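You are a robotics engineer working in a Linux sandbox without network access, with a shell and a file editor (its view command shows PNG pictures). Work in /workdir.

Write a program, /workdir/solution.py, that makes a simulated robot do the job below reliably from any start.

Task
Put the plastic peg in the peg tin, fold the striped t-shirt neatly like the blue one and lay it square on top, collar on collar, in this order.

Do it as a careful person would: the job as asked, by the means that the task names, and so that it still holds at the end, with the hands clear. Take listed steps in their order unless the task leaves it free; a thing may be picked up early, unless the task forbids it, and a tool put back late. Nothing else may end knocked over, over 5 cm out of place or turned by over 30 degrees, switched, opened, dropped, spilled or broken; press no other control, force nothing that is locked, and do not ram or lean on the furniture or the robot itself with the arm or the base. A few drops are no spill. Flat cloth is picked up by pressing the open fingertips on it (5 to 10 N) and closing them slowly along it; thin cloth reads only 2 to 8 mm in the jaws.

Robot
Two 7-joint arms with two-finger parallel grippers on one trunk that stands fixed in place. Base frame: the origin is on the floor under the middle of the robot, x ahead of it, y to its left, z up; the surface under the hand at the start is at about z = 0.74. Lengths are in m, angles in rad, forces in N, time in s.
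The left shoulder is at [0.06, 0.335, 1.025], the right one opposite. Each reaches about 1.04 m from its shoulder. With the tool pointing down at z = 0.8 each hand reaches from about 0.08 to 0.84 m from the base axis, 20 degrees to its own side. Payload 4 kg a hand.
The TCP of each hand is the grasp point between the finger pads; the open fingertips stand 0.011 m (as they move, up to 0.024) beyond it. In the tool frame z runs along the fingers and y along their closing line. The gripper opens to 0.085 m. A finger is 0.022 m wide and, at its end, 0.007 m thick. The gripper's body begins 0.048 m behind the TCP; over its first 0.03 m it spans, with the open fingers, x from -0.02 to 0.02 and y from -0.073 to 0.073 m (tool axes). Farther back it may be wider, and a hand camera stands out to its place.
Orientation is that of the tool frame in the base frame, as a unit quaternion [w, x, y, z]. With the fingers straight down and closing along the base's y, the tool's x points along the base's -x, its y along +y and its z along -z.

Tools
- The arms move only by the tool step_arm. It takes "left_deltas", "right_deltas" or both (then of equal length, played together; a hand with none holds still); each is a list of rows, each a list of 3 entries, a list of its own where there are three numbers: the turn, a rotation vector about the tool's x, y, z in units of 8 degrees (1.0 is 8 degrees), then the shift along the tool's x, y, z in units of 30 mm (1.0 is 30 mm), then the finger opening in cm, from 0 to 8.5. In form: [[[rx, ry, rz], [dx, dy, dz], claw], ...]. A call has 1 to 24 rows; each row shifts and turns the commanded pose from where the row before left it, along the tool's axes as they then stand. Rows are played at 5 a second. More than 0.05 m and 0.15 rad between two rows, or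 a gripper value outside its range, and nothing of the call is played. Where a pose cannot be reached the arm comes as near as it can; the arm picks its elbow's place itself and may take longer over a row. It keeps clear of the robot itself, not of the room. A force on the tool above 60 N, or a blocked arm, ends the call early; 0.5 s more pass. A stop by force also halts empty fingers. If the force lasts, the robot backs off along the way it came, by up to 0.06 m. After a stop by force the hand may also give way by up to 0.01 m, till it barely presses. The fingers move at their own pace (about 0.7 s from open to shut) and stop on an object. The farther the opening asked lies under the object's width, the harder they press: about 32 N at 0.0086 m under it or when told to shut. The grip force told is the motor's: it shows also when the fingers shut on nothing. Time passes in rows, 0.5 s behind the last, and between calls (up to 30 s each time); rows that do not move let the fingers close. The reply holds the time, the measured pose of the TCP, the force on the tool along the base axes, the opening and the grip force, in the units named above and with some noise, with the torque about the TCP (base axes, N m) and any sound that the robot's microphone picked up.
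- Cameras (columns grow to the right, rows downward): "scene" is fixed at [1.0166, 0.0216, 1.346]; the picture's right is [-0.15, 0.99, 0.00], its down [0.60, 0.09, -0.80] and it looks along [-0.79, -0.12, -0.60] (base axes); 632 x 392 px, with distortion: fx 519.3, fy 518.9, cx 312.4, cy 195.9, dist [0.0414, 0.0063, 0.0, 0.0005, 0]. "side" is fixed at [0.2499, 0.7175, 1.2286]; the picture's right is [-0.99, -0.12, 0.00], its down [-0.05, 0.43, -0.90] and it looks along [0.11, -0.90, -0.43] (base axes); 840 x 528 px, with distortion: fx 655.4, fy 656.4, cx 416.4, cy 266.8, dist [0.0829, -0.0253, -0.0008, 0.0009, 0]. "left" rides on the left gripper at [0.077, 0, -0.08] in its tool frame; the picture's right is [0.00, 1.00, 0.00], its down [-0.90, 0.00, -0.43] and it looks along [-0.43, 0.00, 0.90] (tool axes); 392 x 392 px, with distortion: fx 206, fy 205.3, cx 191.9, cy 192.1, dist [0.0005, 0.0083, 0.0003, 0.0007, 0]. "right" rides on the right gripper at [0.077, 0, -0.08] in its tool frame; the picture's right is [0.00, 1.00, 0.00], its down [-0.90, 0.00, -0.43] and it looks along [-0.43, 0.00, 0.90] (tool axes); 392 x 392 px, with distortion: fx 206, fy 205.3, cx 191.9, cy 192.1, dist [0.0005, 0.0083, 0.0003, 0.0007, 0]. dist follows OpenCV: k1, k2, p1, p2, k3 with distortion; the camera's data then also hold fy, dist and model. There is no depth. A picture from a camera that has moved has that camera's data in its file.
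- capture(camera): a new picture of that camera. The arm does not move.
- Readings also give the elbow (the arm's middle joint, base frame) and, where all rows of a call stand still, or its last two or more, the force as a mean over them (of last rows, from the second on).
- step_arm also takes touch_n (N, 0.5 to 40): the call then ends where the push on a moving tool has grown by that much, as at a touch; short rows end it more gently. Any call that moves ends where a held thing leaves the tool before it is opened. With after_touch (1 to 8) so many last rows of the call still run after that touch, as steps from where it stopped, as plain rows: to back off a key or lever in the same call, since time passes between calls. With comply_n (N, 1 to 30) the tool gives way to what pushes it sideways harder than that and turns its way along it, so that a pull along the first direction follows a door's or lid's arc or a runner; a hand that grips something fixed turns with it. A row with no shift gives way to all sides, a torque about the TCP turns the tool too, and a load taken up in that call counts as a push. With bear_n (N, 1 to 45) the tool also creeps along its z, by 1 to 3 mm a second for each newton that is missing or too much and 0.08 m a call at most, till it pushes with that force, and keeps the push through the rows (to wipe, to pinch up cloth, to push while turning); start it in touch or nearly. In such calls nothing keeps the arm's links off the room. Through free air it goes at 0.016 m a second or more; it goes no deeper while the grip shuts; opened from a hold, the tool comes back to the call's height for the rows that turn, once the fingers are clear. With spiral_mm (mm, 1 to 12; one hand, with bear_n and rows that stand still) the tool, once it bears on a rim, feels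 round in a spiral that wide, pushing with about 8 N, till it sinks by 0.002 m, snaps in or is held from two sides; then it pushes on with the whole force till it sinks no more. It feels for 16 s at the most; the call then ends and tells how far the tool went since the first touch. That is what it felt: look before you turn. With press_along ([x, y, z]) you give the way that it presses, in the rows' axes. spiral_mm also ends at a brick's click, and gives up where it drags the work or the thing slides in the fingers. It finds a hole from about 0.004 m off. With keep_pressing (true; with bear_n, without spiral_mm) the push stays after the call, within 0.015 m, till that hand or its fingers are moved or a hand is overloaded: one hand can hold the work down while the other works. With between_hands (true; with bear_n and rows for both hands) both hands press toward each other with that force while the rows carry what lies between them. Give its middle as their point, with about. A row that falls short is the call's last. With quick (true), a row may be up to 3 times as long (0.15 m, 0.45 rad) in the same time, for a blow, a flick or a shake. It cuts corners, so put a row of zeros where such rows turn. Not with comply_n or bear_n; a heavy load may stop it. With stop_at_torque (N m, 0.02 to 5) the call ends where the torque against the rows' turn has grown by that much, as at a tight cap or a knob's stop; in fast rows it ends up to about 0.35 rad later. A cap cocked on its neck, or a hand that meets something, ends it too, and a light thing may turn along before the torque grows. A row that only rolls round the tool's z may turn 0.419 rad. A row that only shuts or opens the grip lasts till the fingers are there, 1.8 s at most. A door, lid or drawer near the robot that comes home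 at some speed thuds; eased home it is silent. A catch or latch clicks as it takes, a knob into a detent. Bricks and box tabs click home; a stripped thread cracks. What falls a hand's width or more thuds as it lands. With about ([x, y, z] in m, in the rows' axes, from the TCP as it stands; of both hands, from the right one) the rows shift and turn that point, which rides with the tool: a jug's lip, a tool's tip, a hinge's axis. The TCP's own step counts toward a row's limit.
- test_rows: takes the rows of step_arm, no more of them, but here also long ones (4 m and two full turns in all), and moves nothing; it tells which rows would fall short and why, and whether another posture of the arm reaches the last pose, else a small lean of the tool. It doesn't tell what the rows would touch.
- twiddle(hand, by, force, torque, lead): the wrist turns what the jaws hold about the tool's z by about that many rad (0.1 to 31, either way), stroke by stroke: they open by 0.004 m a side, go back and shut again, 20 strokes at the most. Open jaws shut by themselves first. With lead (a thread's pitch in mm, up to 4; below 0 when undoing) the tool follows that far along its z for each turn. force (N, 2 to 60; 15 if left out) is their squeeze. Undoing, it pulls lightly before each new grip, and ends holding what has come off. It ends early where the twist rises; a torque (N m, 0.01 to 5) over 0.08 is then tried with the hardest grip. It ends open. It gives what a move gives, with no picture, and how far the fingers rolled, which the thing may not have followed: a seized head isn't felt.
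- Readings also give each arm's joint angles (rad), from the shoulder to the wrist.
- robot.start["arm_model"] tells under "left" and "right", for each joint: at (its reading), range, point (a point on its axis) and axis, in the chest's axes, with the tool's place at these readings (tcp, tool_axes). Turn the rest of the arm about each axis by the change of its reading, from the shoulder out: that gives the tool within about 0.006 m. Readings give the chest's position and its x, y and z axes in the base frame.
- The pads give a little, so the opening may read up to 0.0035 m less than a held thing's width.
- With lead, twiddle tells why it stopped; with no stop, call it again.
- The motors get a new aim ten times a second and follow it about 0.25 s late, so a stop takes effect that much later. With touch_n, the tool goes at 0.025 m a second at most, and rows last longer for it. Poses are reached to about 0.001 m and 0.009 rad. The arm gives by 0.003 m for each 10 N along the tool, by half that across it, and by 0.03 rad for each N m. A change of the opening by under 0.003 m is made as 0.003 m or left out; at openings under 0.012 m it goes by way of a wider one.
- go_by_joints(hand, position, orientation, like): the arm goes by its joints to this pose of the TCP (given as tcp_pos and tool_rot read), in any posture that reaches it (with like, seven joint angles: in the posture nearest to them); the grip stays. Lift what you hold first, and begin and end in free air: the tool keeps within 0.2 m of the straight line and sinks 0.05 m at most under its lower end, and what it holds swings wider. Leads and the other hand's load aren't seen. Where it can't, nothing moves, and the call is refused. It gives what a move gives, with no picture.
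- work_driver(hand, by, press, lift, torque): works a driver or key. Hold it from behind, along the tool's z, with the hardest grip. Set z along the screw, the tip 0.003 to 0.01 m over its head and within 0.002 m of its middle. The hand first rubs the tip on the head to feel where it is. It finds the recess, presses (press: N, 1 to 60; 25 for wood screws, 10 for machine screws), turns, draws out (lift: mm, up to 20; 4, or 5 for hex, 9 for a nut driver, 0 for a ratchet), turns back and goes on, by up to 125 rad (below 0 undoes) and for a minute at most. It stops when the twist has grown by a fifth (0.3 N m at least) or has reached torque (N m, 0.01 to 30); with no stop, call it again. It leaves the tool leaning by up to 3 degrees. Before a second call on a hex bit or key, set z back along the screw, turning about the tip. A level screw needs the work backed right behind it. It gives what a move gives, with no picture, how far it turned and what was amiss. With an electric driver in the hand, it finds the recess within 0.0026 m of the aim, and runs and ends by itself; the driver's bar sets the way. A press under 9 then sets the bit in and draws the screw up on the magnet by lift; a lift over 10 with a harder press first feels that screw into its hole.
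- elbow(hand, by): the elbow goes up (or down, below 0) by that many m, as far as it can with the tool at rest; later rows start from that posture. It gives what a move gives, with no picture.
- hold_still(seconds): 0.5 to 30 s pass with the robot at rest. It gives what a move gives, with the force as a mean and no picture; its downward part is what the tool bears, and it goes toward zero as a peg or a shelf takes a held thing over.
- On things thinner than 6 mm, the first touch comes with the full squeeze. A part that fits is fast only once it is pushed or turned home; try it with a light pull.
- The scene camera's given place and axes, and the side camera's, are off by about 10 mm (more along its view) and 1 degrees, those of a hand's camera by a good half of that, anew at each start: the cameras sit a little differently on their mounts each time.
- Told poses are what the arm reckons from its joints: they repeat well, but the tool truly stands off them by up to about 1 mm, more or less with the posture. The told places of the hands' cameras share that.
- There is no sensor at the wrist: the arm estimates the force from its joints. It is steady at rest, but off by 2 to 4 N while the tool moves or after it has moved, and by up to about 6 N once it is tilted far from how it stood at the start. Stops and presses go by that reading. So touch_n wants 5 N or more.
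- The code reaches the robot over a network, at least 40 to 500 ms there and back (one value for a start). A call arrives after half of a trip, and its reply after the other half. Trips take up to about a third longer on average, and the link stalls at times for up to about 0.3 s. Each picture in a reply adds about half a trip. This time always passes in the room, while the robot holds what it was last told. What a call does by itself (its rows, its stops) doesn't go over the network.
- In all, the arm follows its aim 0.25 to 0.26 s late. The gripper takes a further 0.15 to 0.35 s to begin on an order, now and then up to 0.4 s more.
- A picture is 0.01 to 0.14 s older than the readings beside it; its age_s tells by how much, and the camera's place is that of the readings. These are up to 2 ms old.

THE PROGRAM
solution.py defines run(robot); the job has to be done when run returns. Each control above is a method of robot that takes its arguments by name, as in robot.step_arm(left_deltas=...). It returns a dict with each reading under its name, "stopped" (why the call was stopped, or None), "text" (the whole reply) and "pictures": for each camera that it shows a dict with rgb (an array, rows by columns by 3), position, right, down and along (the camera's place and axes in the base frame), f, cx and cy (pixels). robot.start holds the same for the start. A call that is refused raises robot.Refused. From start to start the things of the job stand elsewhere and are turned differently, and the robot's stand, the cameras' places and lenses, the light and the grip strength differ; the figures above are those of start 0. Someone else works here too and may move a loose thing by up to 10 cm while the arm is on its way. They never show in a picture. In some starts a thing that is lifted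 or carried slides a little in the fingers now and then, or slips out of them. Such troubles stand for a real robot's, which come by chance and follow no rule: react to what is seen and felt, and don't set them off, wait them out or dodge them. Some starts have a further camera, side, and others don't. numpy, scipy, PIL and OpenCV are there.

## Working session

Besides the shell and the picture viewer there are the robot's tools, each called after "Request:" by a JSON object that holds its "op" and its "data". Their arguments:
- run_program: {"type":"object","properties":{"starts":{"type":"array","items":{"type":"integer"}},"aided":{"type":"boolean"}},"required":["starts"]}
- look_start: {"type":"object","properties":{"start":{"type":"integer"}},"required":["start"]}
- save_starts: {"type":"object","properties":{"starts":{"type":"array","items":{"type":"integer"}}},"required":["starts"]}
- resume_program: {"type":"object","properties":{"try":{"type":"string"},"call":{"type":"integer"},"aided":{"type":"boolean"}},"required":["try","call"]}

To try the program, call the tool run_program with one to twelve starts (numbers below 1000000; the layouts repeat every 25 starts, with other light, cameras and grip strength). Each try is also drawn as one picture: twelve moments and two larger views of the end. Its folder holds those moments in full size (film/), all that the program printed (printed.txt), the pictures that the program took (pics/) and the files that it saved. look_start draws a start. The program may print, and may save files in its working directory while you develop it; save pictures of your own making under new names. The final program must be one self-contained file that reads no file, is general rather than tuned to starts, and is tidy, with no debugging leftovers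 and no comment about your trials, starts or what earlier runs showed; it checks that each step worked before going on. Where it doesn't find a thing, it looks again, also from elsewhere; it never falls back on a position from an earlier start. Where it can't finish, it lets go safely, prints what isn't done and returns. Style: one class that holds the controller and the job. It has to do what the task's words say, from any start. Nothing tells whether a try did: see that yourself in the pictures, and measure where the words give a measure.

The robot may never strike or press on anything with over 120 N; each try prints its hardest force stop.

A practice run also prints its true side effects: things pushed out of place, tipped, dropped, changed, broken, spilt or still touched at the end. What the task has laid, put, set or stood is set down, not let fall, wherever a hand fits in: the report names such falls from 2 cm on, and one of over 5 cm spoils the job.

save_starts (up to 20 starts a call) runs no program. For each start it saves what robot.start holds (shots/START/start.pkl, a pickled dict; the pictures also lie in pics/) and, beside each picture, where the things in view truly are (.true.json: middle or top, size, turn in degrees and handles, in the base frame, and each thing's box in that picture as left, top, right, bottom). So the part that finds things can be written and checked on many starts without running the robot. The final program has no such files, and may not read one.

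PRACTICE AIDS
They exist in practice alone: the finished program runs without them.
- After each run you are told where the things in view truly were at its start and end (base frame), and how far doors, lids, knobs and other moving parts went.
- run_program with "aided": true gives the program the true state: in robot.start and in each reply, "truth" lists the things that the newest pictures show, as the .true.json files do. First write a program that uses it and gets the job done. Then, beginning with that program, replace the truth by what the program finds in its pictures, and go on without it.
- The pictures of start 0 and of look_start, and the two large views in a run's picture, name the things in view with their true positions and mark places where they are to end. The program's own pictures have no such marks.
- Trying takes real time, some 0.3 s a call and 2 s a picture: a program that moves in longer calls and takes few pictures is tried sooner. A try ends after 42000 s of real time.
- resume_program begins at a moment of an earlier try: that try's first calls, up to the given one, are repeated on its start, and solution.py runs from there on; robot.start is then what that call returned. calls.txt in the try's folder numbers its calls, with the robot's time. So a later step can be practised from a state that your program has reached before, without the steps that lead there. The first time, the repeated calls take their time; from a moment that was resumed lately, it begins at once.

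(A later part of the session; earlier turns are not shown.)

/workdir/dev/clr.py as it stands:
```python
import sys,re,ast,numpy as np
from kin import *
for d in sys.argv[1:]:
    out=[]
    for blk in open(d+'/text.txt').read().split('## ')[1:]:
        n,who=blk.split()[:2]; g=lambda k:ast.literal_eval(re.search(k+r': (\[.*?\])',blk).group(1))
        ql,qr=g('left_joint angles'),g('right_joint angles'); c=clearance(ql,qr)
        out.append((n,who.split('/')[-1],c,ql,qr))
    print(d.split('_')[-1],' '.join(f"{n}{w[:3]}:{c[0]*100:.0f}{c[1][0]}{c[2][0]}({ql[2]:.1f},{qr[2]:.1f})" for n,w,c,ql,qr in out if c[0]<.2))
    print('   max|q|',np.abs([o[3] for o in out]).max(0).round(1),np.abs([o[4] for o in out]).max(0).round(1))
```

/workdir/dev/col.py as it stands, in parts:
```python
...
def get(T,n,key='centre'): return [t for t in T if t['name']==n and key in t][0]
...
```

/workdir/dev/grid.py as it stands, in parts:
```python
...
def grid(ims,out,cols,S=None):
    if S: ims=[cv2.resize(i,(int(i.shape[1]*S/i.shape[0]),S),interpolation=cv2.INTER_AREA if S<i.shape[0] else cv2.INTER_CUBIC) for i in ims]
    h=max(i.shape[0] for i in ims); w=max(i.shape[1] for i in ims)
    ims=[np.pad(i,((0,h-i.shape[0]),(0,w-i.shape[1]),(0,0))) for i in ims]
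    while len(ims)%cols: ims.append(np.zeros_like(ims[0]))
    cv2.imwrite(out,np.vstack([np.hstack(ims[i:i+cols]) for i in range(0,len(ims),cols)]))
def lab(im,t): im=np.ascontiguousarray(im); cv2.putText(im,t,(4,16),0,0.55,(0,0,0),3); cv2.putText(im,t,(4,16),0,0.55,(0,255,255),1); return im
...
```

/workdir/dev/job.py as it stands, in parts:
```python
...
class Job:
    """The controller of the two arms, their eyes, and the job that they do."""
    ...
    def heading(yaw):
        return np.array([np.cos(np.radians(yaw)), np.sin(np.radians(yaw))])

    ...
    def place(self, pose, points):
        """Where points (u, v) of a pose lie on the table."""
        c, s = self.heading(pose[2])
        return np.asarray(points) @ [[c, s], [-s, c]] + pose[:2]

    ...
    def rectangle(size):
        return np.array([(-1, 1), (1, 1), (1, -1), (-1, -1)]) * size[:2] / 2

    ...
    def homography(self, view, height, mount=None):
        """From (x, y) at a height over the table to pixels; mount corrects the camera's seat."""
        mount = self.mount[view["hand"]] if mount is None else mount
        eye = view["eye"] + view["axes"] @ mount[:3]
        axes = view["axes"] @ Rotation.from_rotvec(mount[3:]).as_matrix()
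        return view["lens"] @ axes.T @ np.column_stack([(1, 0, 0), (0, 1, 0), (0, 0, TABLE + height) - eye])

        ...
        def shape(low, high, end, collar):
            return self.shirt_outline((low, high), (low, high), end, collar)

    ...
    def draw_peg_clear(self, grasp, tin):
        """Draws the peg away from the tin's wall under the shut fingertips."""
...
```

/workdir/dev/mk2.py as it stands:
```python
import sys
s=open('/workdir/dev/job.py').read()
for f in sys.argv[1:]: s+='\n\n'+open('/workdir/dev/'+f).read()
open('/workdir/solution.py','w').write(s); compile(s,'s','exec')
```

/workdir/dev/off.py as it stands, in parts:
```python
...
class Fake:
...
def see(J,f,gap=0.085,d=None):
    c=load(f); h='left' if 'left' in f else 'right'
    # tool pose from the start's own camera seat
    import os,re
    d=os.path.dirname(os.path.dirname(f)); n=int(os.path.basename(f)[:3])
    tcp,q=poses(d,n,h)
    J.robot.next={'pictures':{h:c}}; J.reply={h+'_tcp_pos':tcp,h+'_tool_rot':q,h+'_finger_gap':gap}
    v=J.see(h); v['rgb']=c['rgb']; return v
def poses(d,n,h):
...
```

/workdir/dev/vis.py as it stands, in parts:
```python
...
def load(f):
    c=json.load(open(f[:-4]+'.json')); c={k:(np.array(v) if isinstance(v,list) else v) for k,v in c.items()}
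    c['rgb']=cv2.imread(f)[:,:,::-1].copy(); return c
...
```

Request:
{"op": "run_program", "data": {"starts": [103,102,120,122,114]}}

```text
start 103: the program ran to its end; ended at 177 s after 84 calls; force stops 0; side effects: none; picture: runs/018_start103/film.png
truly, at the start (base frame, m): plastic peg middle [0.36, 0.327, 0.748], turned -156.0 degrees; peg tin top [0.517, 0.3, 0.744], turned -85.0 degrees; striped t-shirt middle [0.493, -0.065, 0.742], its own corners (two of the hem, then the upper outer ends) [[0.253, 0.089, 0.742], [0.27, -0.243, 0.742], [0.621, -0.311, 0.743], [0.595, 0.193, 0.743]], the middle of its top edge [0.696, -0.054, 0.742], 100% lying open; peg tin middle [0.517, 0.3, 0.76], turned -85.0 degrees; washing basket middle [0.82, 0.36, 0.81], turned -90.0 degrees
truly, at the end (base frame, m): plastic peg middle [0.513, 0.299, 0.752], turned -175.0 degrees; peg tin top [0.517, 0.3, 0.744], turned -85.0 degrees; striped t-shirt middle [0.493, -0.065, 0.742], its own corners (two of the hem, then the upper outer ends) [[0.253, 0.089, 0.742], [0.27, -0.243, 0.742], [0.621, -0.311, 0.743], [0.595, 0.193, 0.743]], the middle of its top edge [0.696, -0.054, 0.742], 100% lying open; peg tin middle [0.517, 0.3, 0.76], turned -85.0 degrees; folded blue t-shirt middle [0.37, -0.491, 0.771], turned -88.0 degrees; folded red t-shirt middle [0.369, -0.487, 0.75], turned -91.0 degrees; washing basket middle [0.82, 0.36, 0.81], turned -90.0 degrees
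peg 73 slide [  0.25 -17.    -1.19] [  0.48  -0.26 -15.74] t 176

start 102: the program ran to its end; ended at 172 s after 73 calls; force stops 0; side effects: none; picture: runs/018_start102/film.png
truly, at the start (base frame, m): plastic peg middle [0.407, 0.334, 0.748], turned 123.0 degrees; peg tin top [0.407, 0.188, 0.744], turned -78.0 degrees; striped t-shirt middle [0.457, -0.129, 0.742], its own corners (two of the hem, then the upper outer ends) [[0.217, 0.025, 0.742], [0.235, -0.307, 0.742], [0.585, -0.375, 0.743], [0.559, 0.129, 0.743]], the middle of its top edge [0.66, -0.118, 0.742], 100% lying open; peg tin middle [0.407, 0.188, 0.76], turned -78.0 degrees
truly, at the end (base frame, m): plastic peg middle [0.409, 0.187, 0.752], turned -167.0 degrees; peg tin top [0.407, 0.188, 0.744], turned -78.0 degrees; striped t-shirt middle [0.457, -0.129, 0.742], its own corners (two of the hem, then the upper outer ends) [[0.217, 0.025, 0.742], [0.235, -0.307, 0.742], [0.585, -0.375, 0.743], [0.559, 0.129, 0.743]], the middle of its top edge [0.66, -0.118, 0.742], 100% lying open; folded blue t-shirt middle [0.514, -0.568, 0.771], turned -92.0 degrees; peg tin middle [0.407, 0.188, 0.76], turned -78.0 degrees; folded red t-shirt middle [0.513, -0.567, 0.75], turned -94.0 degrees; washing basket middle [0.82, 0.31, 0.81], turned -90.0 degrees
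peg 65 slide [ 0.31 -2.63 -0.14] [ 0.54 -0.26 -2.69] t 172

start 120: the program ran to its end; ended at 172 s after 69 calls; force stops 0; side effects: none; picture: runs/018_start120/film.png
truly, at the start (base frame, m): plastic peg middle [0.386, 0.074, 0.748], turned 13.0 degrees; peg tin top [0.602, 0.136, 0.744], turned -65.0 degrees; striped t-shirt middle [0.543, -0.215, 0.742], its own corners (two of the hem, then the upper outer ends) [[0.303, -0.061, 0.742], [0.321, -0.393, 0.742], [0.671, -0.461, 0.743], [0.645, 0.043, 0.743]], the middle of its top edge [0.746, -0.204, 0.742], 100% lying open; peg tin middle [0.602, 0.136, 0.76], turned -65.0 degrees; washing basket middle [0.87, 0.21, 0.81], turned -90.0 degrees; folded blue t-shirt middle [0.438, -0.651, 0.771], turned -79.0 degrees; folded red t-shirt middle [0.437, -0.642, 0.75], turned -81.0 degrees
truly, at the end (base frame, m): plastic peg middle [0.601, 0.137, 0.752], turned 25.0 degrees; peg tin top [0.602, 0.136, 0.744], turned -65.0 degrees; striped t-shirt middle [0.543, -0.215, 0.742], its own corners (two of the hem, then the upper outer ends) [[0.303, -0.061, 0.742], [0.321, -0.393, 0.742], [0.671, -0.461, 0.743], [0.645, 0.043, 0.743]], the middle of its top edge [0.746, -0.204, 0.742], 100% lying open; folded blue t-shirt middle [0.438, -0.651, 0.771], turned -79.0 degrees; folded red t-shirt middle [0.437, -0.642, 0.75], turned -81.0 degrees; peg tin middle [0.602, 0.136, 0.76], turned -65.0 degrees
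peg 63 slide [  0.36 -17.    -0.85] [ 0.52 -0.3  -5.29] t 172

start 122: the program ran to its end; ended at 191 s after 69 calls; force stops 0; side effects: none; picture: runs/018_start122/film.png
truly, at the start (base frame, m): plastic peg middle [0.378, 0.031, 0.748], turned 54.0 degrees; peg tin top [0.469, 0.165, 0.744], turned -94.0 degrees; striped t-shirt middle [0.479, -0.209, 0.742], its own corners (two of the hem, then the upper outer ends) [[0.241, -0.052, 0.742], [0.255, -0.385, 0.742], [0.604, -0.456, 0.743], [0.583, 0.048, 0.742]], the middle of its top edge [0.682, -0.2, 0.742], 100% lying open; peg tin middle [0.469, 0.165, 0.76], turned -94.0 degrees; folded blue t-shirt middle [0.475, -0.646, 0.771], turned -105.0 degrees; folded red t-shirt middle [0.473, -0.643, 0.75], turned -108.0 degrees
truly, at the end (base frame, m): plastic peg middle [0.47, 0.164, 0.752], turned 177.0 degrees; peg tin top [0.469, 0.165, 0.744], turned -94.0 degrees; striped t-shirt middle [0.479, -0.209, 0.742], its own corners (two of the hem, then the upper outer ends) [[0.241, -0.052, 0.742], [0.255, -0.385, 0.742], [0.604, -0.456, 0.743], [0.583, 0.048, 0.742]], the middle of its top edge [0.682, -0.2, 0.742], 100% lying open; folded blue t-shirt middle [0.475, -0.646, 0.771], turned -105.0 degrees; peg tin middle [0.469, 0.165, 0.76], turned -94.0 degrees; folded red t-shirt middle [0.473, -0.643, 0.75], turned -108.0 degrees; washing basket middle [0.82, 0.21, 0.81], turned -90.0 degrees
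peg 73 slide [0.39 0.53 0.4 ] [ 0.54 -0.26 -5.41] t 190

start 114: the program ran to its end; ended at 162 s after 69 calls; force stops 0; side effects: none; picture: runs/018_start114/film.png
truly, at the start (base frame, m): plastic peg middle [0.29, 0.195, 0.748], turned 13.0 degrees; peg tin top [0.443, 0.296, 0.744], turned -112.0 degrees; striped t-shirt middle [0.493, -0.065, 0.742], its own corners (two of the hem, then the upper outer ends) [[0.253, 0.089, 0.742], [0.27, -0.243, 0.742], [0.621, -0.311, 0.743], [0.595, 0.193, 0.743]], the middle of its top edge [0.696, -0.054, 0.742], 100% lying open; peg tin middle [0.443, 0.296, 0.76], turned -112.0 degrees; washing basket middle [0.82, 0.36, 0.81], turned -90.0 degrees; folded blue t-shirt middle [0.433, -0.495, 0.771], turned -117.0 degrees; folded red t-shirt middle [0.431, -0.486, 0.75], turned -120.0 degrees
truly, at the end (base frame, m): plastic peg middle [0.447, 0.291, 0.752], turned -22.0 degrees; peg tin top [0.443, 0.296, 0.744], turned -112.0 degrees; striped t-shirt middle [0.493, -0.065, 0.742], its own corners (two of the hem, then the upper outer ends) [[0.253, 0.089, 0.742], [0.27, -0.243, 0.742], [0.621, -0.311, 0.743], [0.595, 0.193, 0.743]], the middle of its top edge [0.696, -0.054, 0.742], 100% lying open; peg tin middle [0.443, 0.296, 0.76], turned -112.0 degrees; folded blue t-shirt middle [0.433, -0.495, 0.771], turned -117.0 degrees; folded red t-shirt middle [0.431, -0.486, 0.75], turned -120.0 degrees; washing basket middle [0.82, 0.36, 0.81], turned -90.0 degrees
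peg 55 slide [ 0.26 -3.44  0.92] [  0.54  -0.26 -13.01] t 162
```

```bash
cd /workdir/dev; python3 clr.py ../runs/018_start* | sed 's/[0-9]*[a-z]*:1[5-9][a-z]*([^)]*) *//g; s/[0-9]*[a-z]*:20[a-z]*([^)]*) *//g'
cp job.py job_019.py; python3 mk2.py log.py
```

```text
start102 61pin:14ff(0.0,-0.3) 62pin:14ff(0.0,-0.3) 63pin:14ff(0.0,-0.3) 64fol:13ff(0.2,-0.2) 66fol:14ff(0.3,-0.2) 67rel:14ff(0.5,-0.3)
   max|q| [1.6 0.9 1.5 2.2 0.9 1.5 2.9] [1.4 1.  1.7 2.4 0.8 1.8 2.5]
start103 72pin:14ff(-0.2,-0.5) 73pin:14ff(-0.2,-0.5) 74pin:14ff(-0.2,-0.6) 75fol:14ff(-0.0,-0.5) 76fol:14ff(-0.0,-0.4) 77fol:12hf(0.1,-0.6) 78rel:12hf(0.3,-0.6)
   max|q| [1.5 1.  1.1 2.4 1.1 1.3 2.8] [1.5 1.  1.6 2.4 0.8 1.9 2.9]
start114 57pin:14ff(-0.1,-0.5) 58pin:14ff(-0.1,-0.5) 59pin:14ff(-0.2,-0.5) 60fol:14ff(-0.0,-0.5) 62fol:13ff(0.0,-0.2) 63rel:13ff(0.2,-0.4)
   max|q| [1.3 1.  1.6 2.4 1.1 1.4 2.8] [1.4 1.1 1.7 2.4 0.9 1.9 2.9]
start120 57pin:13ff(-0.2,-0.3) 58pin:14ff(-0.2,-0.3) 59pin:14ff(-0.2,-0.3) 60fol:14ff(-0.0,-0.3) 62fol:14ff(0.1,-0.2) 63rel:14hf(0.4,-0.3)
   max|q| [1.5 1.2 1.3 2.  1.1 1.5 2.9] [1.3 1.  1.5 2.4 0.8 1.7 2.3]
start122 57pin:14ff(-0.1,-0.3) 58pin:14ff(-0.1,-0.3) 59pin:14ff(-0.1,-0.3) 60fol:14ff(-0.0,-0.2) 62fol:14ff(0.2,-0.0) 63rel:13ff(0.4,-0.1)
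   max|q| [1.5 1.1 1.5 2.  1.1 1.5 2.9] [1.4 1.  1.6 2.4 0.7 1.7 2.4]
```

Request:
{"op": "run_program", "data": {"starts": [100,114,106,111,120], "aided": true}}

```text
start 100: the program ran to its end; ended at 180 s after 84 calls; force stops 0; side effects: none; picture: runs/019_start100/film.png
truly, at the start (base frame, m): plastic peg middle [0.339, -0.018, 0.748], turned 144.0 degrees; peg tin top [0.466, 0.167, 0.744], turned -101.0 degrees; striped t-shirt middle [0.493, -0.215, 0.742], its own corners (two of the hem, then the upper outer ends) [[0.253, -0.061, 0.742], [0.27, -0.393, 0.742], [0.621, -0.461, 0.743], [0.595, 0.043, 0.743]], the middle of its top edge [0.696, -0.204, 0.742], 100% lying open; peg tin middle [0.466, 0.167, 0.76], turned -101.0 degrees; washing basket middle [0.82, 0.21, 0.81], turned -90.0 degrees
truly, at the end (base frame, m): plastic peg middle [0.458, 0.169, 0.752], turned 169.0 degrees; peg tin top [0.466, 0.167, 0.744], turned -101.0 degrees; striped t-shirt middle [0.409, -0.586, 0.792], its own corners (two of the hem, then the upper outer ends) [[0.5, -0.551, 0.792], [0.493, -0.629, 0.801], [0.461, -0.569, 0.803], [0.46, -0.547, 0.817]], the middle of its top edge [0.518, -0.599, 0.783], 27% lying open; folded red t-shirt middle [0.459, -0.561, 0.75], turned -93.0 degrees; folded blue t-shirt middle [0.461, -0.585, 0.771], turned -93.0 degrees; peg tin middle [0.466, 0.167, 0.76], turned -101.0 degrees; washing basket middle [0.82, 0.21, 0.81], turned -90.0 degrees
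packet [-35.  -4.] -3.3 [209. 214.] 3
FAILED RuntimeError('a move was stopped: stopped in row 4 (right hand): the held thing left the tool; the commanded pose is now the measured one') ['run:755', 'work:714', 'return_pile:683', 'slide:659', 'move:199']

start 114: the program ran to its end; ended at 156 s after 86 calls; force stops 0; side effects: none; picture: runs/019_start114/film.png
truly, at the start (base frame, m): plastic peg middle [0.29, 0.195, 0.748], turned 13.0 degrees; peg tin top [0.443, 0.296, 0.744], turned -112.0 degrees; striped t-shirt middle [0.493, -0.065, 0.742], its own corners (two of the hem, then the upper outer ends) [[0.253, 0.089, 0.742], [0.27, -0.243, 0.742], [0.621, -0.311, 0.743], [0.595, 0.193, 0.743]], the middle of its top edge [0.696, -0.054, 0.742], 100% lying open; peg tin middle [0.443, 0.296, 0.76], turned -112.0 degrees; washing basket middle [0.82, 0.36, 0.81], turned -90.0 degrees; folded blue t-shirt middle [0.433, -0.495, 0.771], turned -117.0 degrees; folded red t-shirt middle [0.431, -0.486, 0.75], turned -120.0 degrees
truly, at the end (base frame, m): plastic peg middle [0.448, 0.29, 0.752], turned -22.0 degrees; peg tin top [0.443, 0.296, 0.744], turned -112.0 degrees; striped t-shirt middle [0.404, -0.468, 0.792], its own corners (two of the hem, then the upper outer ends) [[0.5, -0.469, 0.795], [0.458, -0.559, 0.791], [0.477, -0.5, 0.796], [0.463, -0.491, 0.795]], the middle of its top edge [0.498, -0.514, 0.783], 28% lying open; peg tin middle [0.443, 0.296, 0.76], turned -112.0 degrees; folded blue t-shirt middle [0.448, -0.487, 0.771], turned -119.0 degrees; folded red t-shirt middle [0.451, -0.466, 0.75], turned -118.0 degrees; washing basket middle [0.82, 0.36, 0.81], turned -90.0 degrees
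packet [-36.  -4.] -1.8 [218. 221.] 4

start 106: the program ran to its end; ended at 168 s after 86 calls; force stops 0; side effects: none; picture: runs/019_start106/film.png
truly, at the start (base frame, m): plastic peg middle [0.452, 0.055, 0.748], turned 14.0 degrees; peg tin top [0.596, 0.07, 0.744], turned -91.0 degrees; striped t-shirt middle [0.62, -0.213, 0.742], its own corners (two of the hem, then the upper outer ends) [[0.381, -0.058, 0.742], [0.397, -0.39, 0.742], [0.747, -0.459, 0.743], [0.722, 0.044, 0.742]], the middle of its top edge [0.823, -0.203, 0.742], 100% lying open; peg tin middle [0.596, 0.07, 0.76], turned -91.0 degrees
truly, at the end (base frame, m): plastic peg middle [0.593, 0.072, 0.752], turned -1.0 degrees; peg tin top [0.596, 0.07, 0.744], turned -91.0 degrees; striped t-shirt middle [0.594, -0.611, 0.792], its own corners (two of the hem, then the upper outer ends) [[0.664, -0.581, 0.788], [0.652, -0.671, 0.794], [0.651, -0.62, 0.79], [0.66, -0.583, 0.809]], the middle of its top edge [0.707, -0.635, 0.783], 27% lying open; folded blue t-shirt middle [0.643, -0.622, 0.771], turned -101.0 degrees; folded red t-shirt middle [0.642, -0.624, 0.75], turned -104.0 degrees; peg tin middle [0.596, 0.07, 0.76], turned -91.0 degrees
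packet [-29.   0.] 0.1 [217. 208.] 3

start 111: the program ran to its end; ended at 168 s after 84 calls; force stops 0; side effects: none; picture: runs/019_start111/film.png
truly, at the start (base frame, m): plastic peg middle [0.329, 0.226, 0.748], turned -62.0 degrees; peg tin top [0.5, 0.19, 0.744], turned -90.0 degrees; striped t-shirt middle [0.531, -0.131, 0.742], its own corners (two of the hem, then the upper outer ends) [[0.291, 0.023, 0.742], [0.309, -0.309, 0.742], [0.659, -0.376, 0.743], [0.632, 0.127, 0.743]], the middle of its top edge [0.734, -0.12, 0.742], 100% lying open; peg tin middle [0.5, 0.19, 0.76], turned -90.0 degrees
truly, at the end (base frame, m): plastic peg middle [0.505, 0.191, 0.752], turned 0.0 degrees; peg tin top [0.5, 0.19, 0.744], turned -90.0 degrees; striped t-shirt middle [0.469, -0.474, 0.791], its own corners (two of the hem, then the upper outer ends) [[0.552, -0.411, 0.792], [0.555, -0.528, 0.789], [0.531, -0.442, 0.803], [0.524, -0.422, 0.809]], the middle of its top edge [0.584, -0.474, 0.783], 28% lying open; folded red t-shirt middle [0.517, -0.46, 0.75], turned -91.0 degrees; folded blue t-shirt middle [0.519, -0.48, 0.771], turned -91.0 degrees; peg tin middle [0.5, 0.19, 0.76], turned -90.0 degrees; washing basket middle [0.87, 0.31, 0.81], turned -90.0 degrees
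packet [-28.   5.] 0.7 [217. 215.] 3
FAILED RuntimeError('a move was stopped: stopped in row 4 (right hand): the held thing left the tool; the commanded pose is now the measured one') ['run:755', 'work:714', 'return_pile:683', 'slide:659', 'move:199']

start 120: the program ran to its end; ended at 176 s after 92 calls; force stops 0; side effects: none; picture: runs/019_start120/film.png
truly, at the start (base frame, m): plastic peg middle [0.386, 0.074, 0.748], turned 13.0 degrees; peg tin top [0.602, 0.136, 0.744], turned -65.0 degrees; striped t-shirt middle [0.543, -0.215, 0.742], its own corners (two of the hem, then the upper outer ends) [[0.303, -0.061, 0.742], [0.321, -0.393, 0.742], [0.671, -0.461, 0.743], [0.645, 0.043, 0.743]], the middle of its top edge [0.746, -0.204, 0.742], 100% lying open; peg tin middle [0.602, 0.136, 0.76], turned -65.0 degrees; washing basket middle [0.87, 0.21, 0.81], turned -90.0 degrees; folded blue t-shirt middle [0.438, -0.651, 0.771], turned -79.0 degrees; folded red t-shirt middle [0.437, -0.642, 0.75], turned -81.0 degrees
truly, at the end (base frame, m): plastic peg middle [0.601, 0.137, 0.752], turned 25.0 degrees; peg tin top [0.602, 0.136, 0.744], turned -65.0 degrees; striped t-shirt middle [0.407, -0.636, 0.792], its own corners (two of the hem, then the upper outer ends) [[0.488, -0.596, 0.789], [0.513, -0.692, 0.79], [0.468, -0.614, 0.799], [0.464, -0.605, 0.802]], the middle of its top edge [0.511, -0.626, 0.783], 27% lying open; folded blue t-shirt middle [0.456, -0.627, 0.771], turned -80.0 degrees; folded red t-shirt middle [0.451, -0.595, 0.75], turned -81.0 degrees; peg tin middle [0.602, 0.136, 0.76], turned -65.0 degrees; washing basket middle [0.87, 0.21, 0.81], turned -90.0 degrees
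packet [-34.   0.] -2.2 [208. 219.] 4
```

```bash
cd /workdir/dev; ls ../runs/019_start100/pics | tr '\n' ' '; sed -n '/tuck/,200p' ../runs/019_start100/log.txt | cut -c1-230 | sed 's/sizes.: \[\], //' | grep -v seek/look
```

```text
000_left.json 000_left.png 000_right.json 000_right.png 000_scene.json 000_scene.png 000_side.json 000_side.png 009_right.json 009_right.png 012_right.json 012_right.png 014_right.json 014_right.png 017_right.json 017_right.png 019_left.json 019_left.png 022_left.json 022_left.png 025_left.json 025_left.png 027_left.json 027_left.png 033_left.json 033_left.png 039_left.json 039_left.png 041_left.json 041_left.png 044_right.json 044_right.png 050_scene.json 050_scene.png 051_side.json 051_side.png 053_scene.json 053_scene.png 054_side.json 054_side.png 058_right.json 058_right.png 065_scene.json 065_scene.png 066_side.json 066_side.png 068_scene.json 068_scene.png 069_side.json 069_side.png 073_right.json 073_right.png 075_right.json 075_right.png 083_right.json 083_right.png 090_scene.json 090_scene.png 091_side.json 091_side.png 093_scene.json 093_scene.png 094_side.json 094_side.png 096_scene.json 096_scene.png 097_side.json 097_side.png 100_right.json 100_right.png 34 [74.8] fold_sides/tuck/pinch l:[0.649, -0.125, 0.746] [182, 28, 1] F[-1.4, -0.1, 4.2] gap35.6 g0.0 r:[0.283, -0.14, 0.742] [183, 0, 0] F[2.2, -3.2, 0.7] gap35.6 g0.0 
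35 [76.2] fold_sides/tuck/pinch l:[0.65, -0.125, 0.746] [182, 28, 1] F[-2.1, -0.1, 5.3] gap35.6 g0.4 r:[0.284, -0.139, 0.741] [183, 0, 0] F[1.4, -4.0, 7.8] gap35.6 g0.1 
36 [78.8] fold_sides/tuck/pinch l:[0.653, -0.141, 0.747] [182, 28, 2] F[-1.8, 3.1, 6.1] gap2.8 g43.7 r:[0.285, -0.155, 0.743] [183, 0, 0] F[3.3, -0.6, 7.1] gap3.2 g43.7 
37 [80.8] fold_sides/tuck l:[0.65, -0.154, 0.9] [183, 28, 1] F[-2.0, 1.0, -0.4] gap2.8 g43.5 r:[0.285, -0.167, 0.903] [183, 0, 0] F[1.6, 0.5, 1.5] gap3.2 g43.6 
40 [84.5] fold_sides/tuck l:[0.643, 0.048, 0.753] [182, 28, 1] F[-1.3, -0.1, -0.5] gap2.8 g43.7 r:[0.277, 0.034, 0.753] [183, 0, 0] F[1.1, -3.8, 0.3] gap3.2 g43.7 
43 [88.1] fold_sides/tuck/release l:[0.64, 0.098, 0.799] [182, 28, 1] F[-1.4, 0.8, -0.6] gap26.0 g0.0 r:[0.275, 0.084, 0.8] [183, 0, 0] F[2.9, -1.5, 0.6] gap26.4 g0.1 
    45 cloth {'pose': [0.476, -0.008, 5.862], 'sizes': [0.08, 0.08], 'seen': 0.958, 'ragged': 0.007}
46 [95.4] fold_sides/tuck/pinch l:[0.655, -0.072, 0.747] [186, 27, 3] F[-1.5, 0.8, 0.0] gap35.6 g0.6 r:[0.293, -0.113, 0.742] [186, 0, 0] F[0.5, -1.0, 3.0] gap35.2 g0.2 
47 [96.8] fold_sides/tuck/pinch l:[0.657, -0.073, 0.746] [186, 27, 3] F[-4.4, 0.9, 5.9] gap35.6 g0.1 r:[0.293, -0.113, 0.741] [186, 0, 0] F[0.9, -1.3, 6.5] gap35.2 g0.4 
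48 [99.4] fold_sides/tuck/pinch l:[0.657, -0.057, 0.747] [186, 28, 3] F[-2.1, -1.7, 7.6] gap3.2 g43.9 r:[0.292, -0.096, 0.743] [186, 0, 0] F[2.2, -4.1, 5.8] gap3.2 g44.0 
49 [102.8] fold_sides/tuck l:[0.637, 0.111, 0.9] [186, 28, 3] F[-0.6, -0.3, -0.2] gap3.2 g43.7 r:[0.273, 0.069, 0.904] [186, 0, 0] F[2.6, -2.0, 0.7] gap3.2 g44.2 
52 [106.3] fold_sides/tuck l:[0.655, -0.056, 0.753] [186, 28, 3] F[0.5, 1.6, 0.4] gap3.2 g43.7 r:[0.291, -0.096, 0.752] [186, 0, 0] F[0.1, -2.7, -2.0] gap3.2 g43.9 
55 [109.8] fold_sides/tuck/release l:[0.661, -0.105, 0.8] [186, 28, 3] F[-1.6, 1.7, 0.0] gap26.0 g0.1 r:[0.297, -0.146, 0.8] [186, 0, 0] F[0.0, -2.6, 1.6] gap26.4 g0.0 
    57 cloth {'pose': [0.469, -0.028, 5.937], 'sizes': [0.088, 0.084, -0.21, -0.004], 'seen': 1.0, 'ragged': 0.002}
    59 blue {'pose': [0.446, -0.602, -0.771], ''seen': 0.819, 'ragged': 0.001}
60 [123.9] fetch_pile/slide r:[0.423, -0.738, 0.778] [89, 0, 5] F[0.9, -3.0, 0.2] gap84.8 g0.0 
61 [126.5] fetch_pile/slide r:[0.424, -0.735, 0.734] [89, 0, 5] F[1.1, -2.1, 3.0] gap84.8 g0.0 
62 [131.4] fetch_pile/slide r:[0.503, -0.364, 0.736] [85, 0, 5] F[1.5, -3.1, 0.3] gap84.8 g0.0 
63 [133.7] fetch_pile/slide r:[0.499, -0.393, 0.853] [85, 1, 5] F[0.7, -2.2, 1.1] gap84.8 g0.0 
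    65 blue {'pose': [0.516, -0.263, -2.031], ''seen': 1.0, 'ragged': 0.002}
66 [142.4] fold_onto/pinch l:[0.459, 0.038, 0.748] [276, 0, 0] F[0.9, -0.7, 0.0] gap40.0 g0.1 r:[0.473, -0.093, 0.75] [96, 0, 0] F[3.9, -1.3, 0.2] gap40.0 g0.1 
67 [143.8] fold_onto/pinch l:[0.459, 0.038, 0.743] [276, 0, 0] F[-1.8, 1.6, 6.1] gap40.0 g1.0 r:[0.473, -0.093, 0.743] [96, 0, 0] F[2.6, -2.8, 4.1] gap40.0 g1.1 
68 [146.6] fold_onto/pinch l:[0.477, 0.039, 0.744] [276, 0, 0] F[-2.4, -0.4, 7.9] gap8.4 g4.5 r:[0.493, -0.09, 0.745] [96, 0, 0] F[-1.4, -1.1, 7.3] gap8.8 g10.9 
69 [150.1] fold_onto l:[0.658, 0.059, 1.02] [276, 30, 3] F[-1.5, 1.7, -0.2] gap4.4 g38.3 r:[0.67, -0.074, 1.02] [96, 30, 3] F[1.5, -3.2, 2.5] gap7.6 g6.7 
72 [154.3] fold_onto l:[0.67, -0.202, 1.025] [268, 37, -3] F[-0.5, -0.5, 0.3] gap4.4 g38.4 r:[0.665, -0.335, 1.024] [88, 35, -1] F[2.8, -0.6, 2.8] gap7.6 g6.5 
75 [158.7] fold_onto l:[0.38, -0.192, 0.803] [268, 25, -1] F[-0.2, -0.1, -0.6] gap4.4 g38.2 r:[0.374, -0.323, 0.803] [88, 11, -1] F[2.4, -3.9, 1.8] gap7.6 g6.2 
78 [162.1] fold_onto/release l:[0.329, -0.19, 0.854] [268, 25, -1] F[-0.7, 1.1, -1.5] gap26.4 g0.1 r:[0.324, -0.322, 0.85] [88, 8, -1] F[2.1, -2.8, 0.9] gap25.6 g0.1 
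    80 cloth {'pose': [0.355, -0.254, -5.379], 'sizes': [0.082, 0.107, 0.022, 0.003], 'seen': 1.0, 'ragged': 0.003}
81 [170.6] return_pile/slide r:[0.538, -0.136, 0.787] [88, -1, -30] F[0.7, -2.1, 2.0] gap85.2 g0.1 
82 [173.9] return_pile/slide r:[0.536, -0.136, 0.74] [88, -1, -30] F[1.6, -2.9, -0.2] gap85.2 g0.1 
83 [178.5] return_pile/slide r:[0.471, -0.496, 0.75] [89, 0, -29] F[7.9, 10.5, 23.2] gap88.0 g2.7 
84 [179.8] return_pile/slide r:[0.459, -0.484, 0.82] [89, -1, -31] F[1.8, -3.9, -0.2] gap85.2 g0.1 stopped in row 4 (right hand): the held thing left the tool; the commanded pose is now the measured one
```

View /workdir/runs/019_start100/film.png

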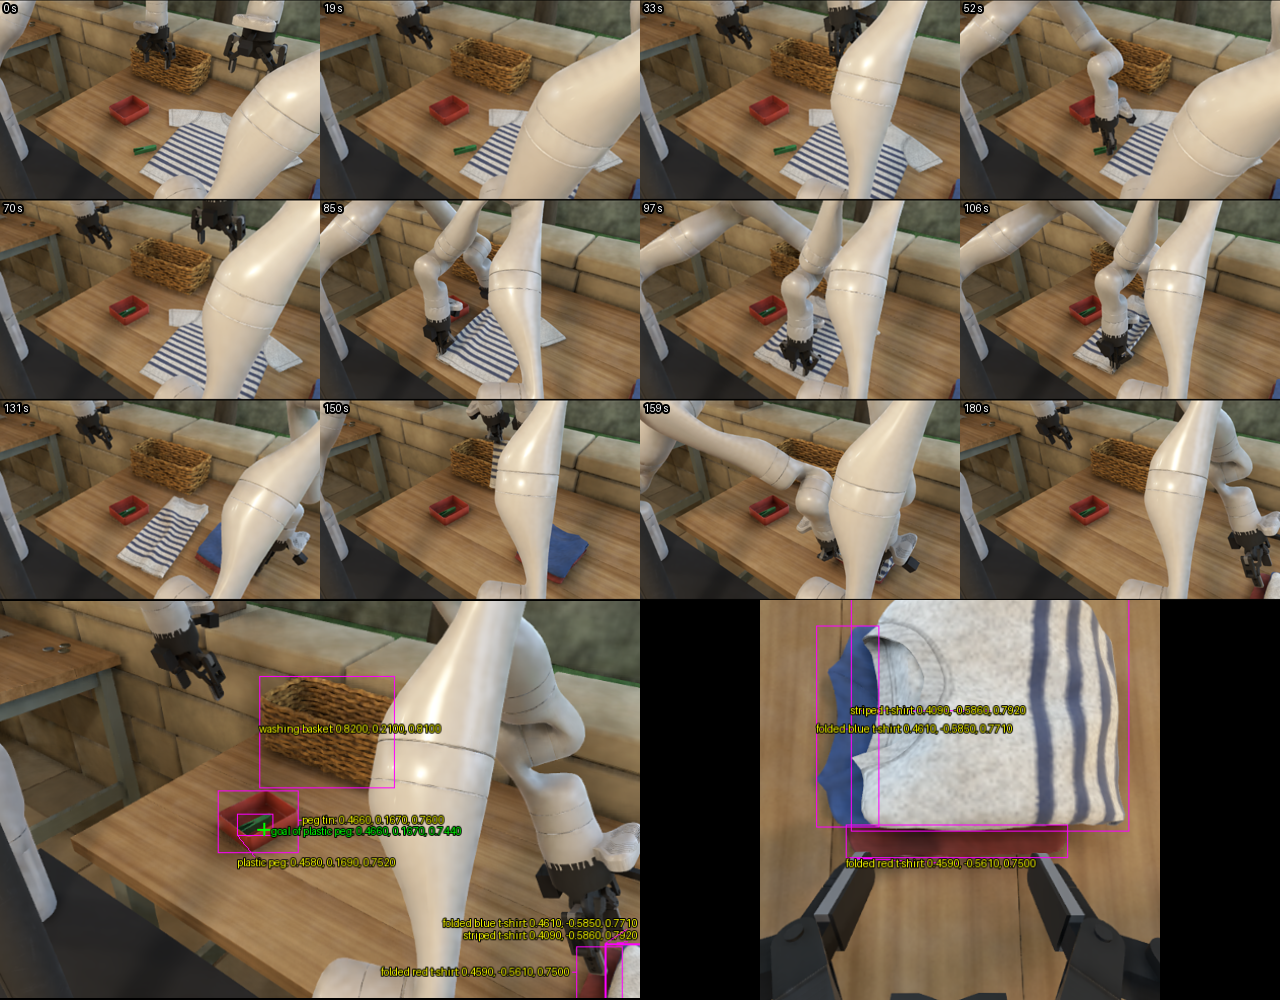

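```bash
cd /workdir/dev; cat grid.py off.py; for s in 114 106 111 120; do echo == $s; sed -n '/tuck/,200p' ../runs/019_start$s/log.txt | grep -E "cloth|blue|return_pile|stopped" | grep -v seek/look | cut -c1-200 | sed 's/sizes.: \[\], //'; grep -E "pinch" ../runs/019_start$s/log.txt | grep -o 'gap[0-9]\.[0-9] g[0-9.]*' | tr '\n' ' '; grep -E "fold_onto l" ../runs/019_start$s/log.txt | grep -o 'gap[0-9]\.[0-9] g[0-9.]*' | tr '\n' ' '; echo; done
```

```text
import sys,glob,cv2,numpy as np
def grid(ims,out,cols,S=None):
    if S: ims=[cv2.resize(i,(int(i.shape[1]*S/i.shape[0]),S),interpolation=cv2.INTER_AREA if S<i.shape[0] else cv2.INTER_CUBIC) for i in ims]
    h=max(i.shape[0] for i in ims); w=max(i.shape[1] for i in ims)
    ims=[np.pad(i,((0,h-i.shape[0]),(0,w-i.shape[1]),(0,0))) for i in ims]
    while len(ims)%cols: ims.append(np.zeros_like(ims[0]))
    cv2.imwrite(out,np.vstack([np.hstack(ims[i:i+cols]) for i in range(0,len(ims),cols)]))
def lab(im,t): im=np.ascontiguousarray(im); cv2.putText(im,t,(4,16),0,0.55,(0,0,0),3); cv2.putText(im,t,(4,16),0,0.55,(0,255,255),1); return im
SUR=sorted(glob.glob('/workdir/runs/01[123]_start*'),key=lambda d:int(d.split('start')[1])%25)
def pics(d): return sorted(f for f in glob.glob(d+'/pics/*.png') if '/000_' not in f)
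if __name__=='__main__':
    k=int(sys.argv[1]); grid([lab(cv2.imread(pics(d)[k]),d.split('start')[1]) for d in SUR if len(pics(d))>k],'/workdir/dev/m.png',7,270)
# offline access to saved pictures through the program's own eyes
import importlib,sys,json,time,numpy as np,cv2
from col import *
import job
from scipy.spatial.transform import Rotation as Rot
AX=np.array([[0,1,0],[-0.9,0,-0.43],[-0.43,0,0.9]]).T
class Fake:
    def __init__(s): s.start={}
    def capture(s,camera): return s.next
def see(J,f,gap=0.085,d=None):
    c=load(f); h='left' if 'left' in f else 'right'
    # tool pose from the start's own camera seat
    import os,re
    d=os.path.dirname(os.path.dirname(f)); n=int(os.path.basename(f)[:3])
    tcp,q=poses(d,n,h)
    J.robot.next={'pictures':{h:c}}; J.reply={h+'_tcp_pos':tcp,h+'_tool_rot':q,h+'_finger_gap':gap}
    v=J.see(h); v['rgb']=c['rgb']; return v
def poses(d,n,h):
    import re,os
    if os.path.exists(d+'/poses.json'):
        r=json.load(open(d+'/poses.json'))[str(n)]; return r[h+'_tcp_pos'],r[h+'_tool_rot']
    c=load(glob.glob(f'{d}/pics/{n:03d}_{h}.png')[0]); A=np.column_stack([c['right'],c['down'],c['along']])
    txt=open(d+'/text.txt').read()
    P=[np.array(eval(x)) for x in re.findall(h+r'_tcp_pos: (\[.*?\])',txt)]; Q=[eval(x) for x in re.findall(h+r'_tool_rot: (\[.*?\])',txt)]
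    def err(p,q):
        R=Rot.from_quat(np.roll(q,-1)).as_matrix(); return np.linalg.norm(p+R@[0.077,0,-0.08]-c['position'])+0.1*np.linalg.norm(R@AX-A)
    i=int(np.argmin([err(p,q) for p,q in zip(P,Q)])); return P[i].tolist(),Q[i]
COL={'wood':(60,110,150),'cloth':(255,255,255),'blue':(255,60,0),'red':(0,0,255),'green':(0,220,0)}
def draw(J,v,items=(),masks=False):
    im=cv2.resize(v['rgb'][:,:,::-1],None,fx=2,fy=2,interpolation=cv2.INTER_CUBIC)
    if masks:
        im=im//4
        for k,m in v['masks'].items(): im[m>0]=COL[k]
    for r,o,z in items:
        if r is None: continue
        p=np.c_[J.place(r['pose'],o),np.ones(len(o))]@J.homography(v,z).T
        cv2.polylines(im,[(p[:,:2]/p[:,2:]*8).astype(np.int32)],True,(255,0,255),1,cv2.LINE_AA,3)
    return im
== 114
    45 cloth {'pose': [0.483, -0.003, 2.701], 'sizes': [0.081, 0.083], 'seen': 0.962, 'ragged': 0.007}
    57 cloth {'pose': [0.477, -0.02, 1.708], 'sizes': [0.079, 0.082, -0.212, -0.001], 'seen': 1.0, 'ragged': 0.01}
    59 blue {'pose': [0.436, -0.497, -26.871], ''seen': 0.867, 'ragged': 0.002}
    65 blue {'pose': [0.532, -0.254, -9.351], ''seen': 1.0, 'ragged': 0.002}
    80 cloth {'pose': [0.376, -0.229, -11.15], 'sizes': [0.078, 0.111, 0.013, 0.008], 'seen': 1.0, 'ragged': 0.004}
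81 [144.6] return_pile/slide r:[0.573, -0.131, 0.786] [81, -5, -30] F[1.1, -0.8, 2.4] gap85.3 g0.0 
82 [147.0] return_pile/slide r:[0.571, -0.132, 0.74] [80, -5, -30] F[-0.1, -1.0, 1.8] gap85.3 g0.1 
83 [150.6] return_pile/slide r:[0.502, -0.411, 0.749] [64, -13, -26] F[4.4, 11.3, 18.7] gap87.1 g0.8 
84 [152.1] return_pile/slide r:[0.505, -0.396, 0.851] [64, -13, -28] F[1.1, -1.6, 1.0] gap85.3 g0.1 
    86 cloth {'pose': [0.306, -0.415, -29.167], 'sizes': [0.078, 0.111, 0.017, 0.007], 'seen': 0.996, 'ragged': 0.003}
gap3.7 g23.1 gap4.0 g22.1 gap4.3 g22.7 gap4.0 g19.9 gap6.8 g17.7 gap8.4 g5.5 gap5.9 g16.2 gap7.1 g2.5 gap5.9 g15.8 gap4.7 g23.5 gap5.6 g16.0 gap4.7 g22.9 
== 106
    45 cloth {'pose': [0.601, -0.093, 4.065], 'sizes': [0.076, 0.08], 'seen': 0.954, 'ragged': 0.006}
    57 cloth {'pose': [0.594, -0.105, 2.054], 'sizes': [0.081, 0.082, -0.211, -0.006], 'seen': 1.0, 'ragged': 0.007}
    59 blue {'pose': [0.652, -0.625, -12.899], ''seen': 0.621, 'ragged': 0.001}
    65 blue {'pose': [0.586, -0.339, 7.004], ''seen': 0.952, 'ragged': 0.002}
    80 cloth {'pose': [0.435, -0.358, 7.08], 'sizes': [0.081, 0.104, 0.014, -0.001], 'seen': 1.0, 'ragged': 0.003}
81 [156.6] return_pile/slide r:[0.557, -0.214, 0.786] [97, 4, -30] F[0.3, -0.6, 1.6] gap85.1 g0.2 
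82 [158.9] return_pile/slide r:[0.558, -0.214, 0.74] [97, 4, -30] F[-0.3, -0.7, 1.9] gap85.1 g0.1 
83 [163.0] return_pile/slide r:[0.658, -0.528, 0.741] [79, -6, -29] F[1.8, 1.8, 4.0] gap85.1 g0.4 
84 [164.4] return_pile/slide r:[0.664, -0.497, 0.859] [79, -6, -29] F[0.5, -0.8, -0.1] gap85.1 g0.0 
    86 cloth {'pose': [0.491, -0.597, -9.766], 'sizes': [0.082, 0.104, 0.018, -0.002], 'seen': 0.977, 'ragged': 0.003}
gap2.9 g36.9 gap6.1 g4.5 gap2.9 g36.7 gap3.2 g36.8 gap6.5 g23.9 gap6.1 g24.2 gap5.1 g37.3 gap5.5 g22.6 gap5.1 g36.5 gap5.5 g22.6 gap5.1 g36.9 gap5.5 g22.2 
== 111
    45 cloth {'pose': [0.511, -0.003, 3.37], 'sizes': [0.083, 0.081], 'seen': 0.956, 'ragged': 0.002}
    57 cloth {'pose': [0.505, -0.011, 0.651], 'sizes': [0.085, 0.082, -0.21, -0.005], 'seen': 1.0, 'ragged': 0.004}
    59 blue {'pose': [0.508, -0.494, 2.755], ''seen': 1.0, 'ragged': 0.001}
    65 blue {'pose': [0.523, -0.247, 1.877], ''seen': 1.0, 'ragged': 0.001}
    80 cloth {'pose': [0.373, -0.249, 2.564], 'sizes': [0.08, 0.107, 0.014, 0.002], 'seen': 0.97, 'ragged': 0.003}
81 [160.7] return_pile/slide r:[0.528, -0.119, 0.786] [92, 1, -30] F[0.4, -0.8, -1.7] gap85.3 g0.0 
82 [163.2] return_pile/slide r:[0.527, -0.12, 0.74] [92, 1, -30] F[0.5, -0.7, -0.1] gap85.3 g0.1 
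83 [166.7] return_pile/slide r:[0.517, -0.388, 0.75] [93, 2, -29] F[0.8, 11.1, 17.6] gap87.7 g3.1 
84 [168.0] return_pile/slide r:[0.508, -0.375, 0.81] [92, 1, -31] F[0.3, -1.2, -2.2] gap85.3 g0.2 stopped in row 4 (right hand): the held thing left the tool; the commanded pose is now the measured on
gap2.8 g37.5 gap3.7 g37.6 gap2.8 g32.7 gap3.7 g37.8 gap8.4 g5.4 gap5.9 g26.2 gap5.6 g34.8 gap5.9 g25.0 gap5.6 g34.8 gap5.9 g24.7 gap5.6 g34.7 gap5.6 g24.3 
== 120
    45 cloth {'pose': [0.525, -0.049, 4.203], 'sizes': [0.083, 0.08], 'seen': 0.956, 'ragged': 0.005}
    57 cloth {'pose': [0.52, -0.061, 3.874], 'sizes': [0.073, 0.066, -0.214, 0.001], 'seen': 0.631, 'ragged': 0.021}
    59 blue {'pose': [0.441, -0.649, 12.338], ''seen': 0.706, 'ragged': 0.001}
    65 blue {'pose': [0.506, -0.296, -2.2], ''seen': 1.0, 'ragged': 0.001}
    86 cloth {'pose': [0.346, -0.285, -4.39], 'sizes': [0.078, 0.109, 0.023, -0.005], 'seen': 1.0, 'ragged': 0.004}
87 [162.8] return_pile/slide r:[0.529, -0.168, 0.786] [88, -1, -30] F[-1.9, 0.0, -0.6] gap85.2 g0.1 
88 [165.2] return_pile/slide r:[0.529, -0.169, 0.74] [88, -1, -30] F[-2.3, -0.3, -0.4] gap85.2 g0.1 
89 [169.8] return_pile/slide r:[0.441, -0.542, 0.75] [101, 6, -28] F[-0.5, 14.7, 23.1] gap88.0 g1.5 
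90 [171.3] return_pile/slide r:[0.43, -0.527, 0.849] [101, 5, -30] F[-1.5, -0.8, -0.1] gap85.2 g0.0 
    92 cloth {'pose': [0.296, -0.655, 8.958], 'sizes': [0.077, 0.11, 0.027, -0.003], 'seen': 0.992, 'ragged': 0.004}
gap3.2 g33.4 gap3.2 g32.2 gap3.2 g24.8 gap3.6 g32.3 gap4.8 g22.2 gap5.6 g21.2 gap5.2 g34.8 gap8.8 g5.1 gap4.8 g29.3 gap4.8 g35.1 gap4.8 g29.1 gap4.8 g34.8 gap4.8 g28.4 gap4.4 g34.3 
```

```bash
cd /workdir/dev; cat > top.py <<'E'
# top views (orthographic, calibrated) of the right camera's pictures in a run: top.py out cols dirs... 
import sys,re,ast
from off import *
from grid import grid,lab
def finds(d):
    out=[]
    for l in open(d+'/log.txt'):
        m=re.match(r'\s+(\d+) (cloth|blue) (\{.*\})',l)
        if m: out.append((int(m[1]),m[2],ast.literal_eval(m[3])))
    return out
def ortho(d,n,centre,z,size=(.36,.36),px=1000,h='right'):
    J=job.Job(Fake()); P=json.load(open(d+'/poses.json'))[str(n)]; J.mount={k:np.array(v) for k,v in P['mount'].items()}
    f=glob.glob(f'{d}/pics/{n:03d}_*.png')[0]; c=load(f); v=see(J,f)
    K=np.array([[c['f'],0,c['cx']],[0,c.get('fy',c['f']),c['cy']],[0,0,1]]); W,H=int(size[1]*px),int(size[0]*px)
    rgb=cv2.undistort(c['rgb'],K,np.array(c.get('dist',[0]*5),float))
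    cs,sn=J.heading(centre[2]); A=np.array([[0,-1/px,size[0]/2],[-1/px,0,size[1]/2],[0,0,1]]); B=np.array([[cs,-sn,centre[0]],[sn,cs,centre[1]],[0,0,1]])
    M=np.diag([.5,.5,1])@J.homography(v,z)@B@A
    return cv2.warpPerspective(rgb[:,:,::-1],M,(W,H),flags=cv2.INTER_CUBIC|cv2.WARP_INVERSE_MAP)
def box(im,hl,hw,px=1000,col=(255,0,255)):
    H,W=im.shape[:2]; cv2.rectangle(im,(int(W/2-hw*px),int(H/2-hl*px)),(int(W/2+hw*px),int(H/2+hl*px)),col,1); return im
def panels(d):
    F=[f for f in finds(d)]; s=d.split('start')[1]; out=[]; pile=None
    for n,col,r in F:
        k=len(r['sizes'])
        if col=='blue': pile=r['pose']
        if k==2: out.append(lab(box(ortho(d,n,r['pose'],.005,(.52,.40),700),.22,.0945,700),f'{s} {n}'))
        if k==4 and r['sizes'][2]<-.1: out.append(lab(box(ortho(d,n,r['pose'],.007,(.52,.40),700),.22,.0945,700),f'{s} {n}'))
        elif k==4:
            J=job.Job(Fake()); mid=np.r_[J.place(np.array(r['pose']),((.231+r['sizes'][2])/2,0)),r['pose'][2]]
            c=pile if np.linalg.norm(mid[:2]-pile[:2])<.08 else mid
            out.append(lab(box(ortho(d,n,c,.056,(.364,.28)),.1145,.0945),f'{s} {n}'))
    return out
if __name__=='__main__':
    R=[panels(d) for d in sys.argv[2:]]; k=max(map(len,R)); R=[r+[np.zeros_like(R[0][0])]*(k-len(r)) for r in R]
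    grid([r[i] for i in range(k) for r in R],sys.argv[1],len(R))
E
python3 top.py m.png ../runs/019_start*
```

```text
Traceback (most recent call last):
  File "/workdir/dev/top.py", line 34, in <module>
    R=[panels(d) for d in sys.argv[2:]]; k=max(map(len,R)); R=[r+[np.zeros_like(R[0][0])]*(k-len(r)) for r in R]
       ~~~~~~^^^
  File "/workdir/dev/top.py", line 26, in panels
    if k==2: out.append(lab(box(ortho(d,n,r['pose'],.005,(.52,.40),700),.22,.0945,700),f'{s} {n}'))
                                ~~~~~^^^^^^^^^^^^^^^^^^^^^^^^^^^^^^^^^^
  File "/workdir/dev/top.py", line 13, in ortho
    f=glob.glob(f'{d}/pics/{n:03d}_*.png')[0]; c=load(f); v=see(J,f)
      ~~~~~~~~~~~~~~~~~~~~~~~~~~~~~~~~~~~~^^^
IndexError: list index out of range
```

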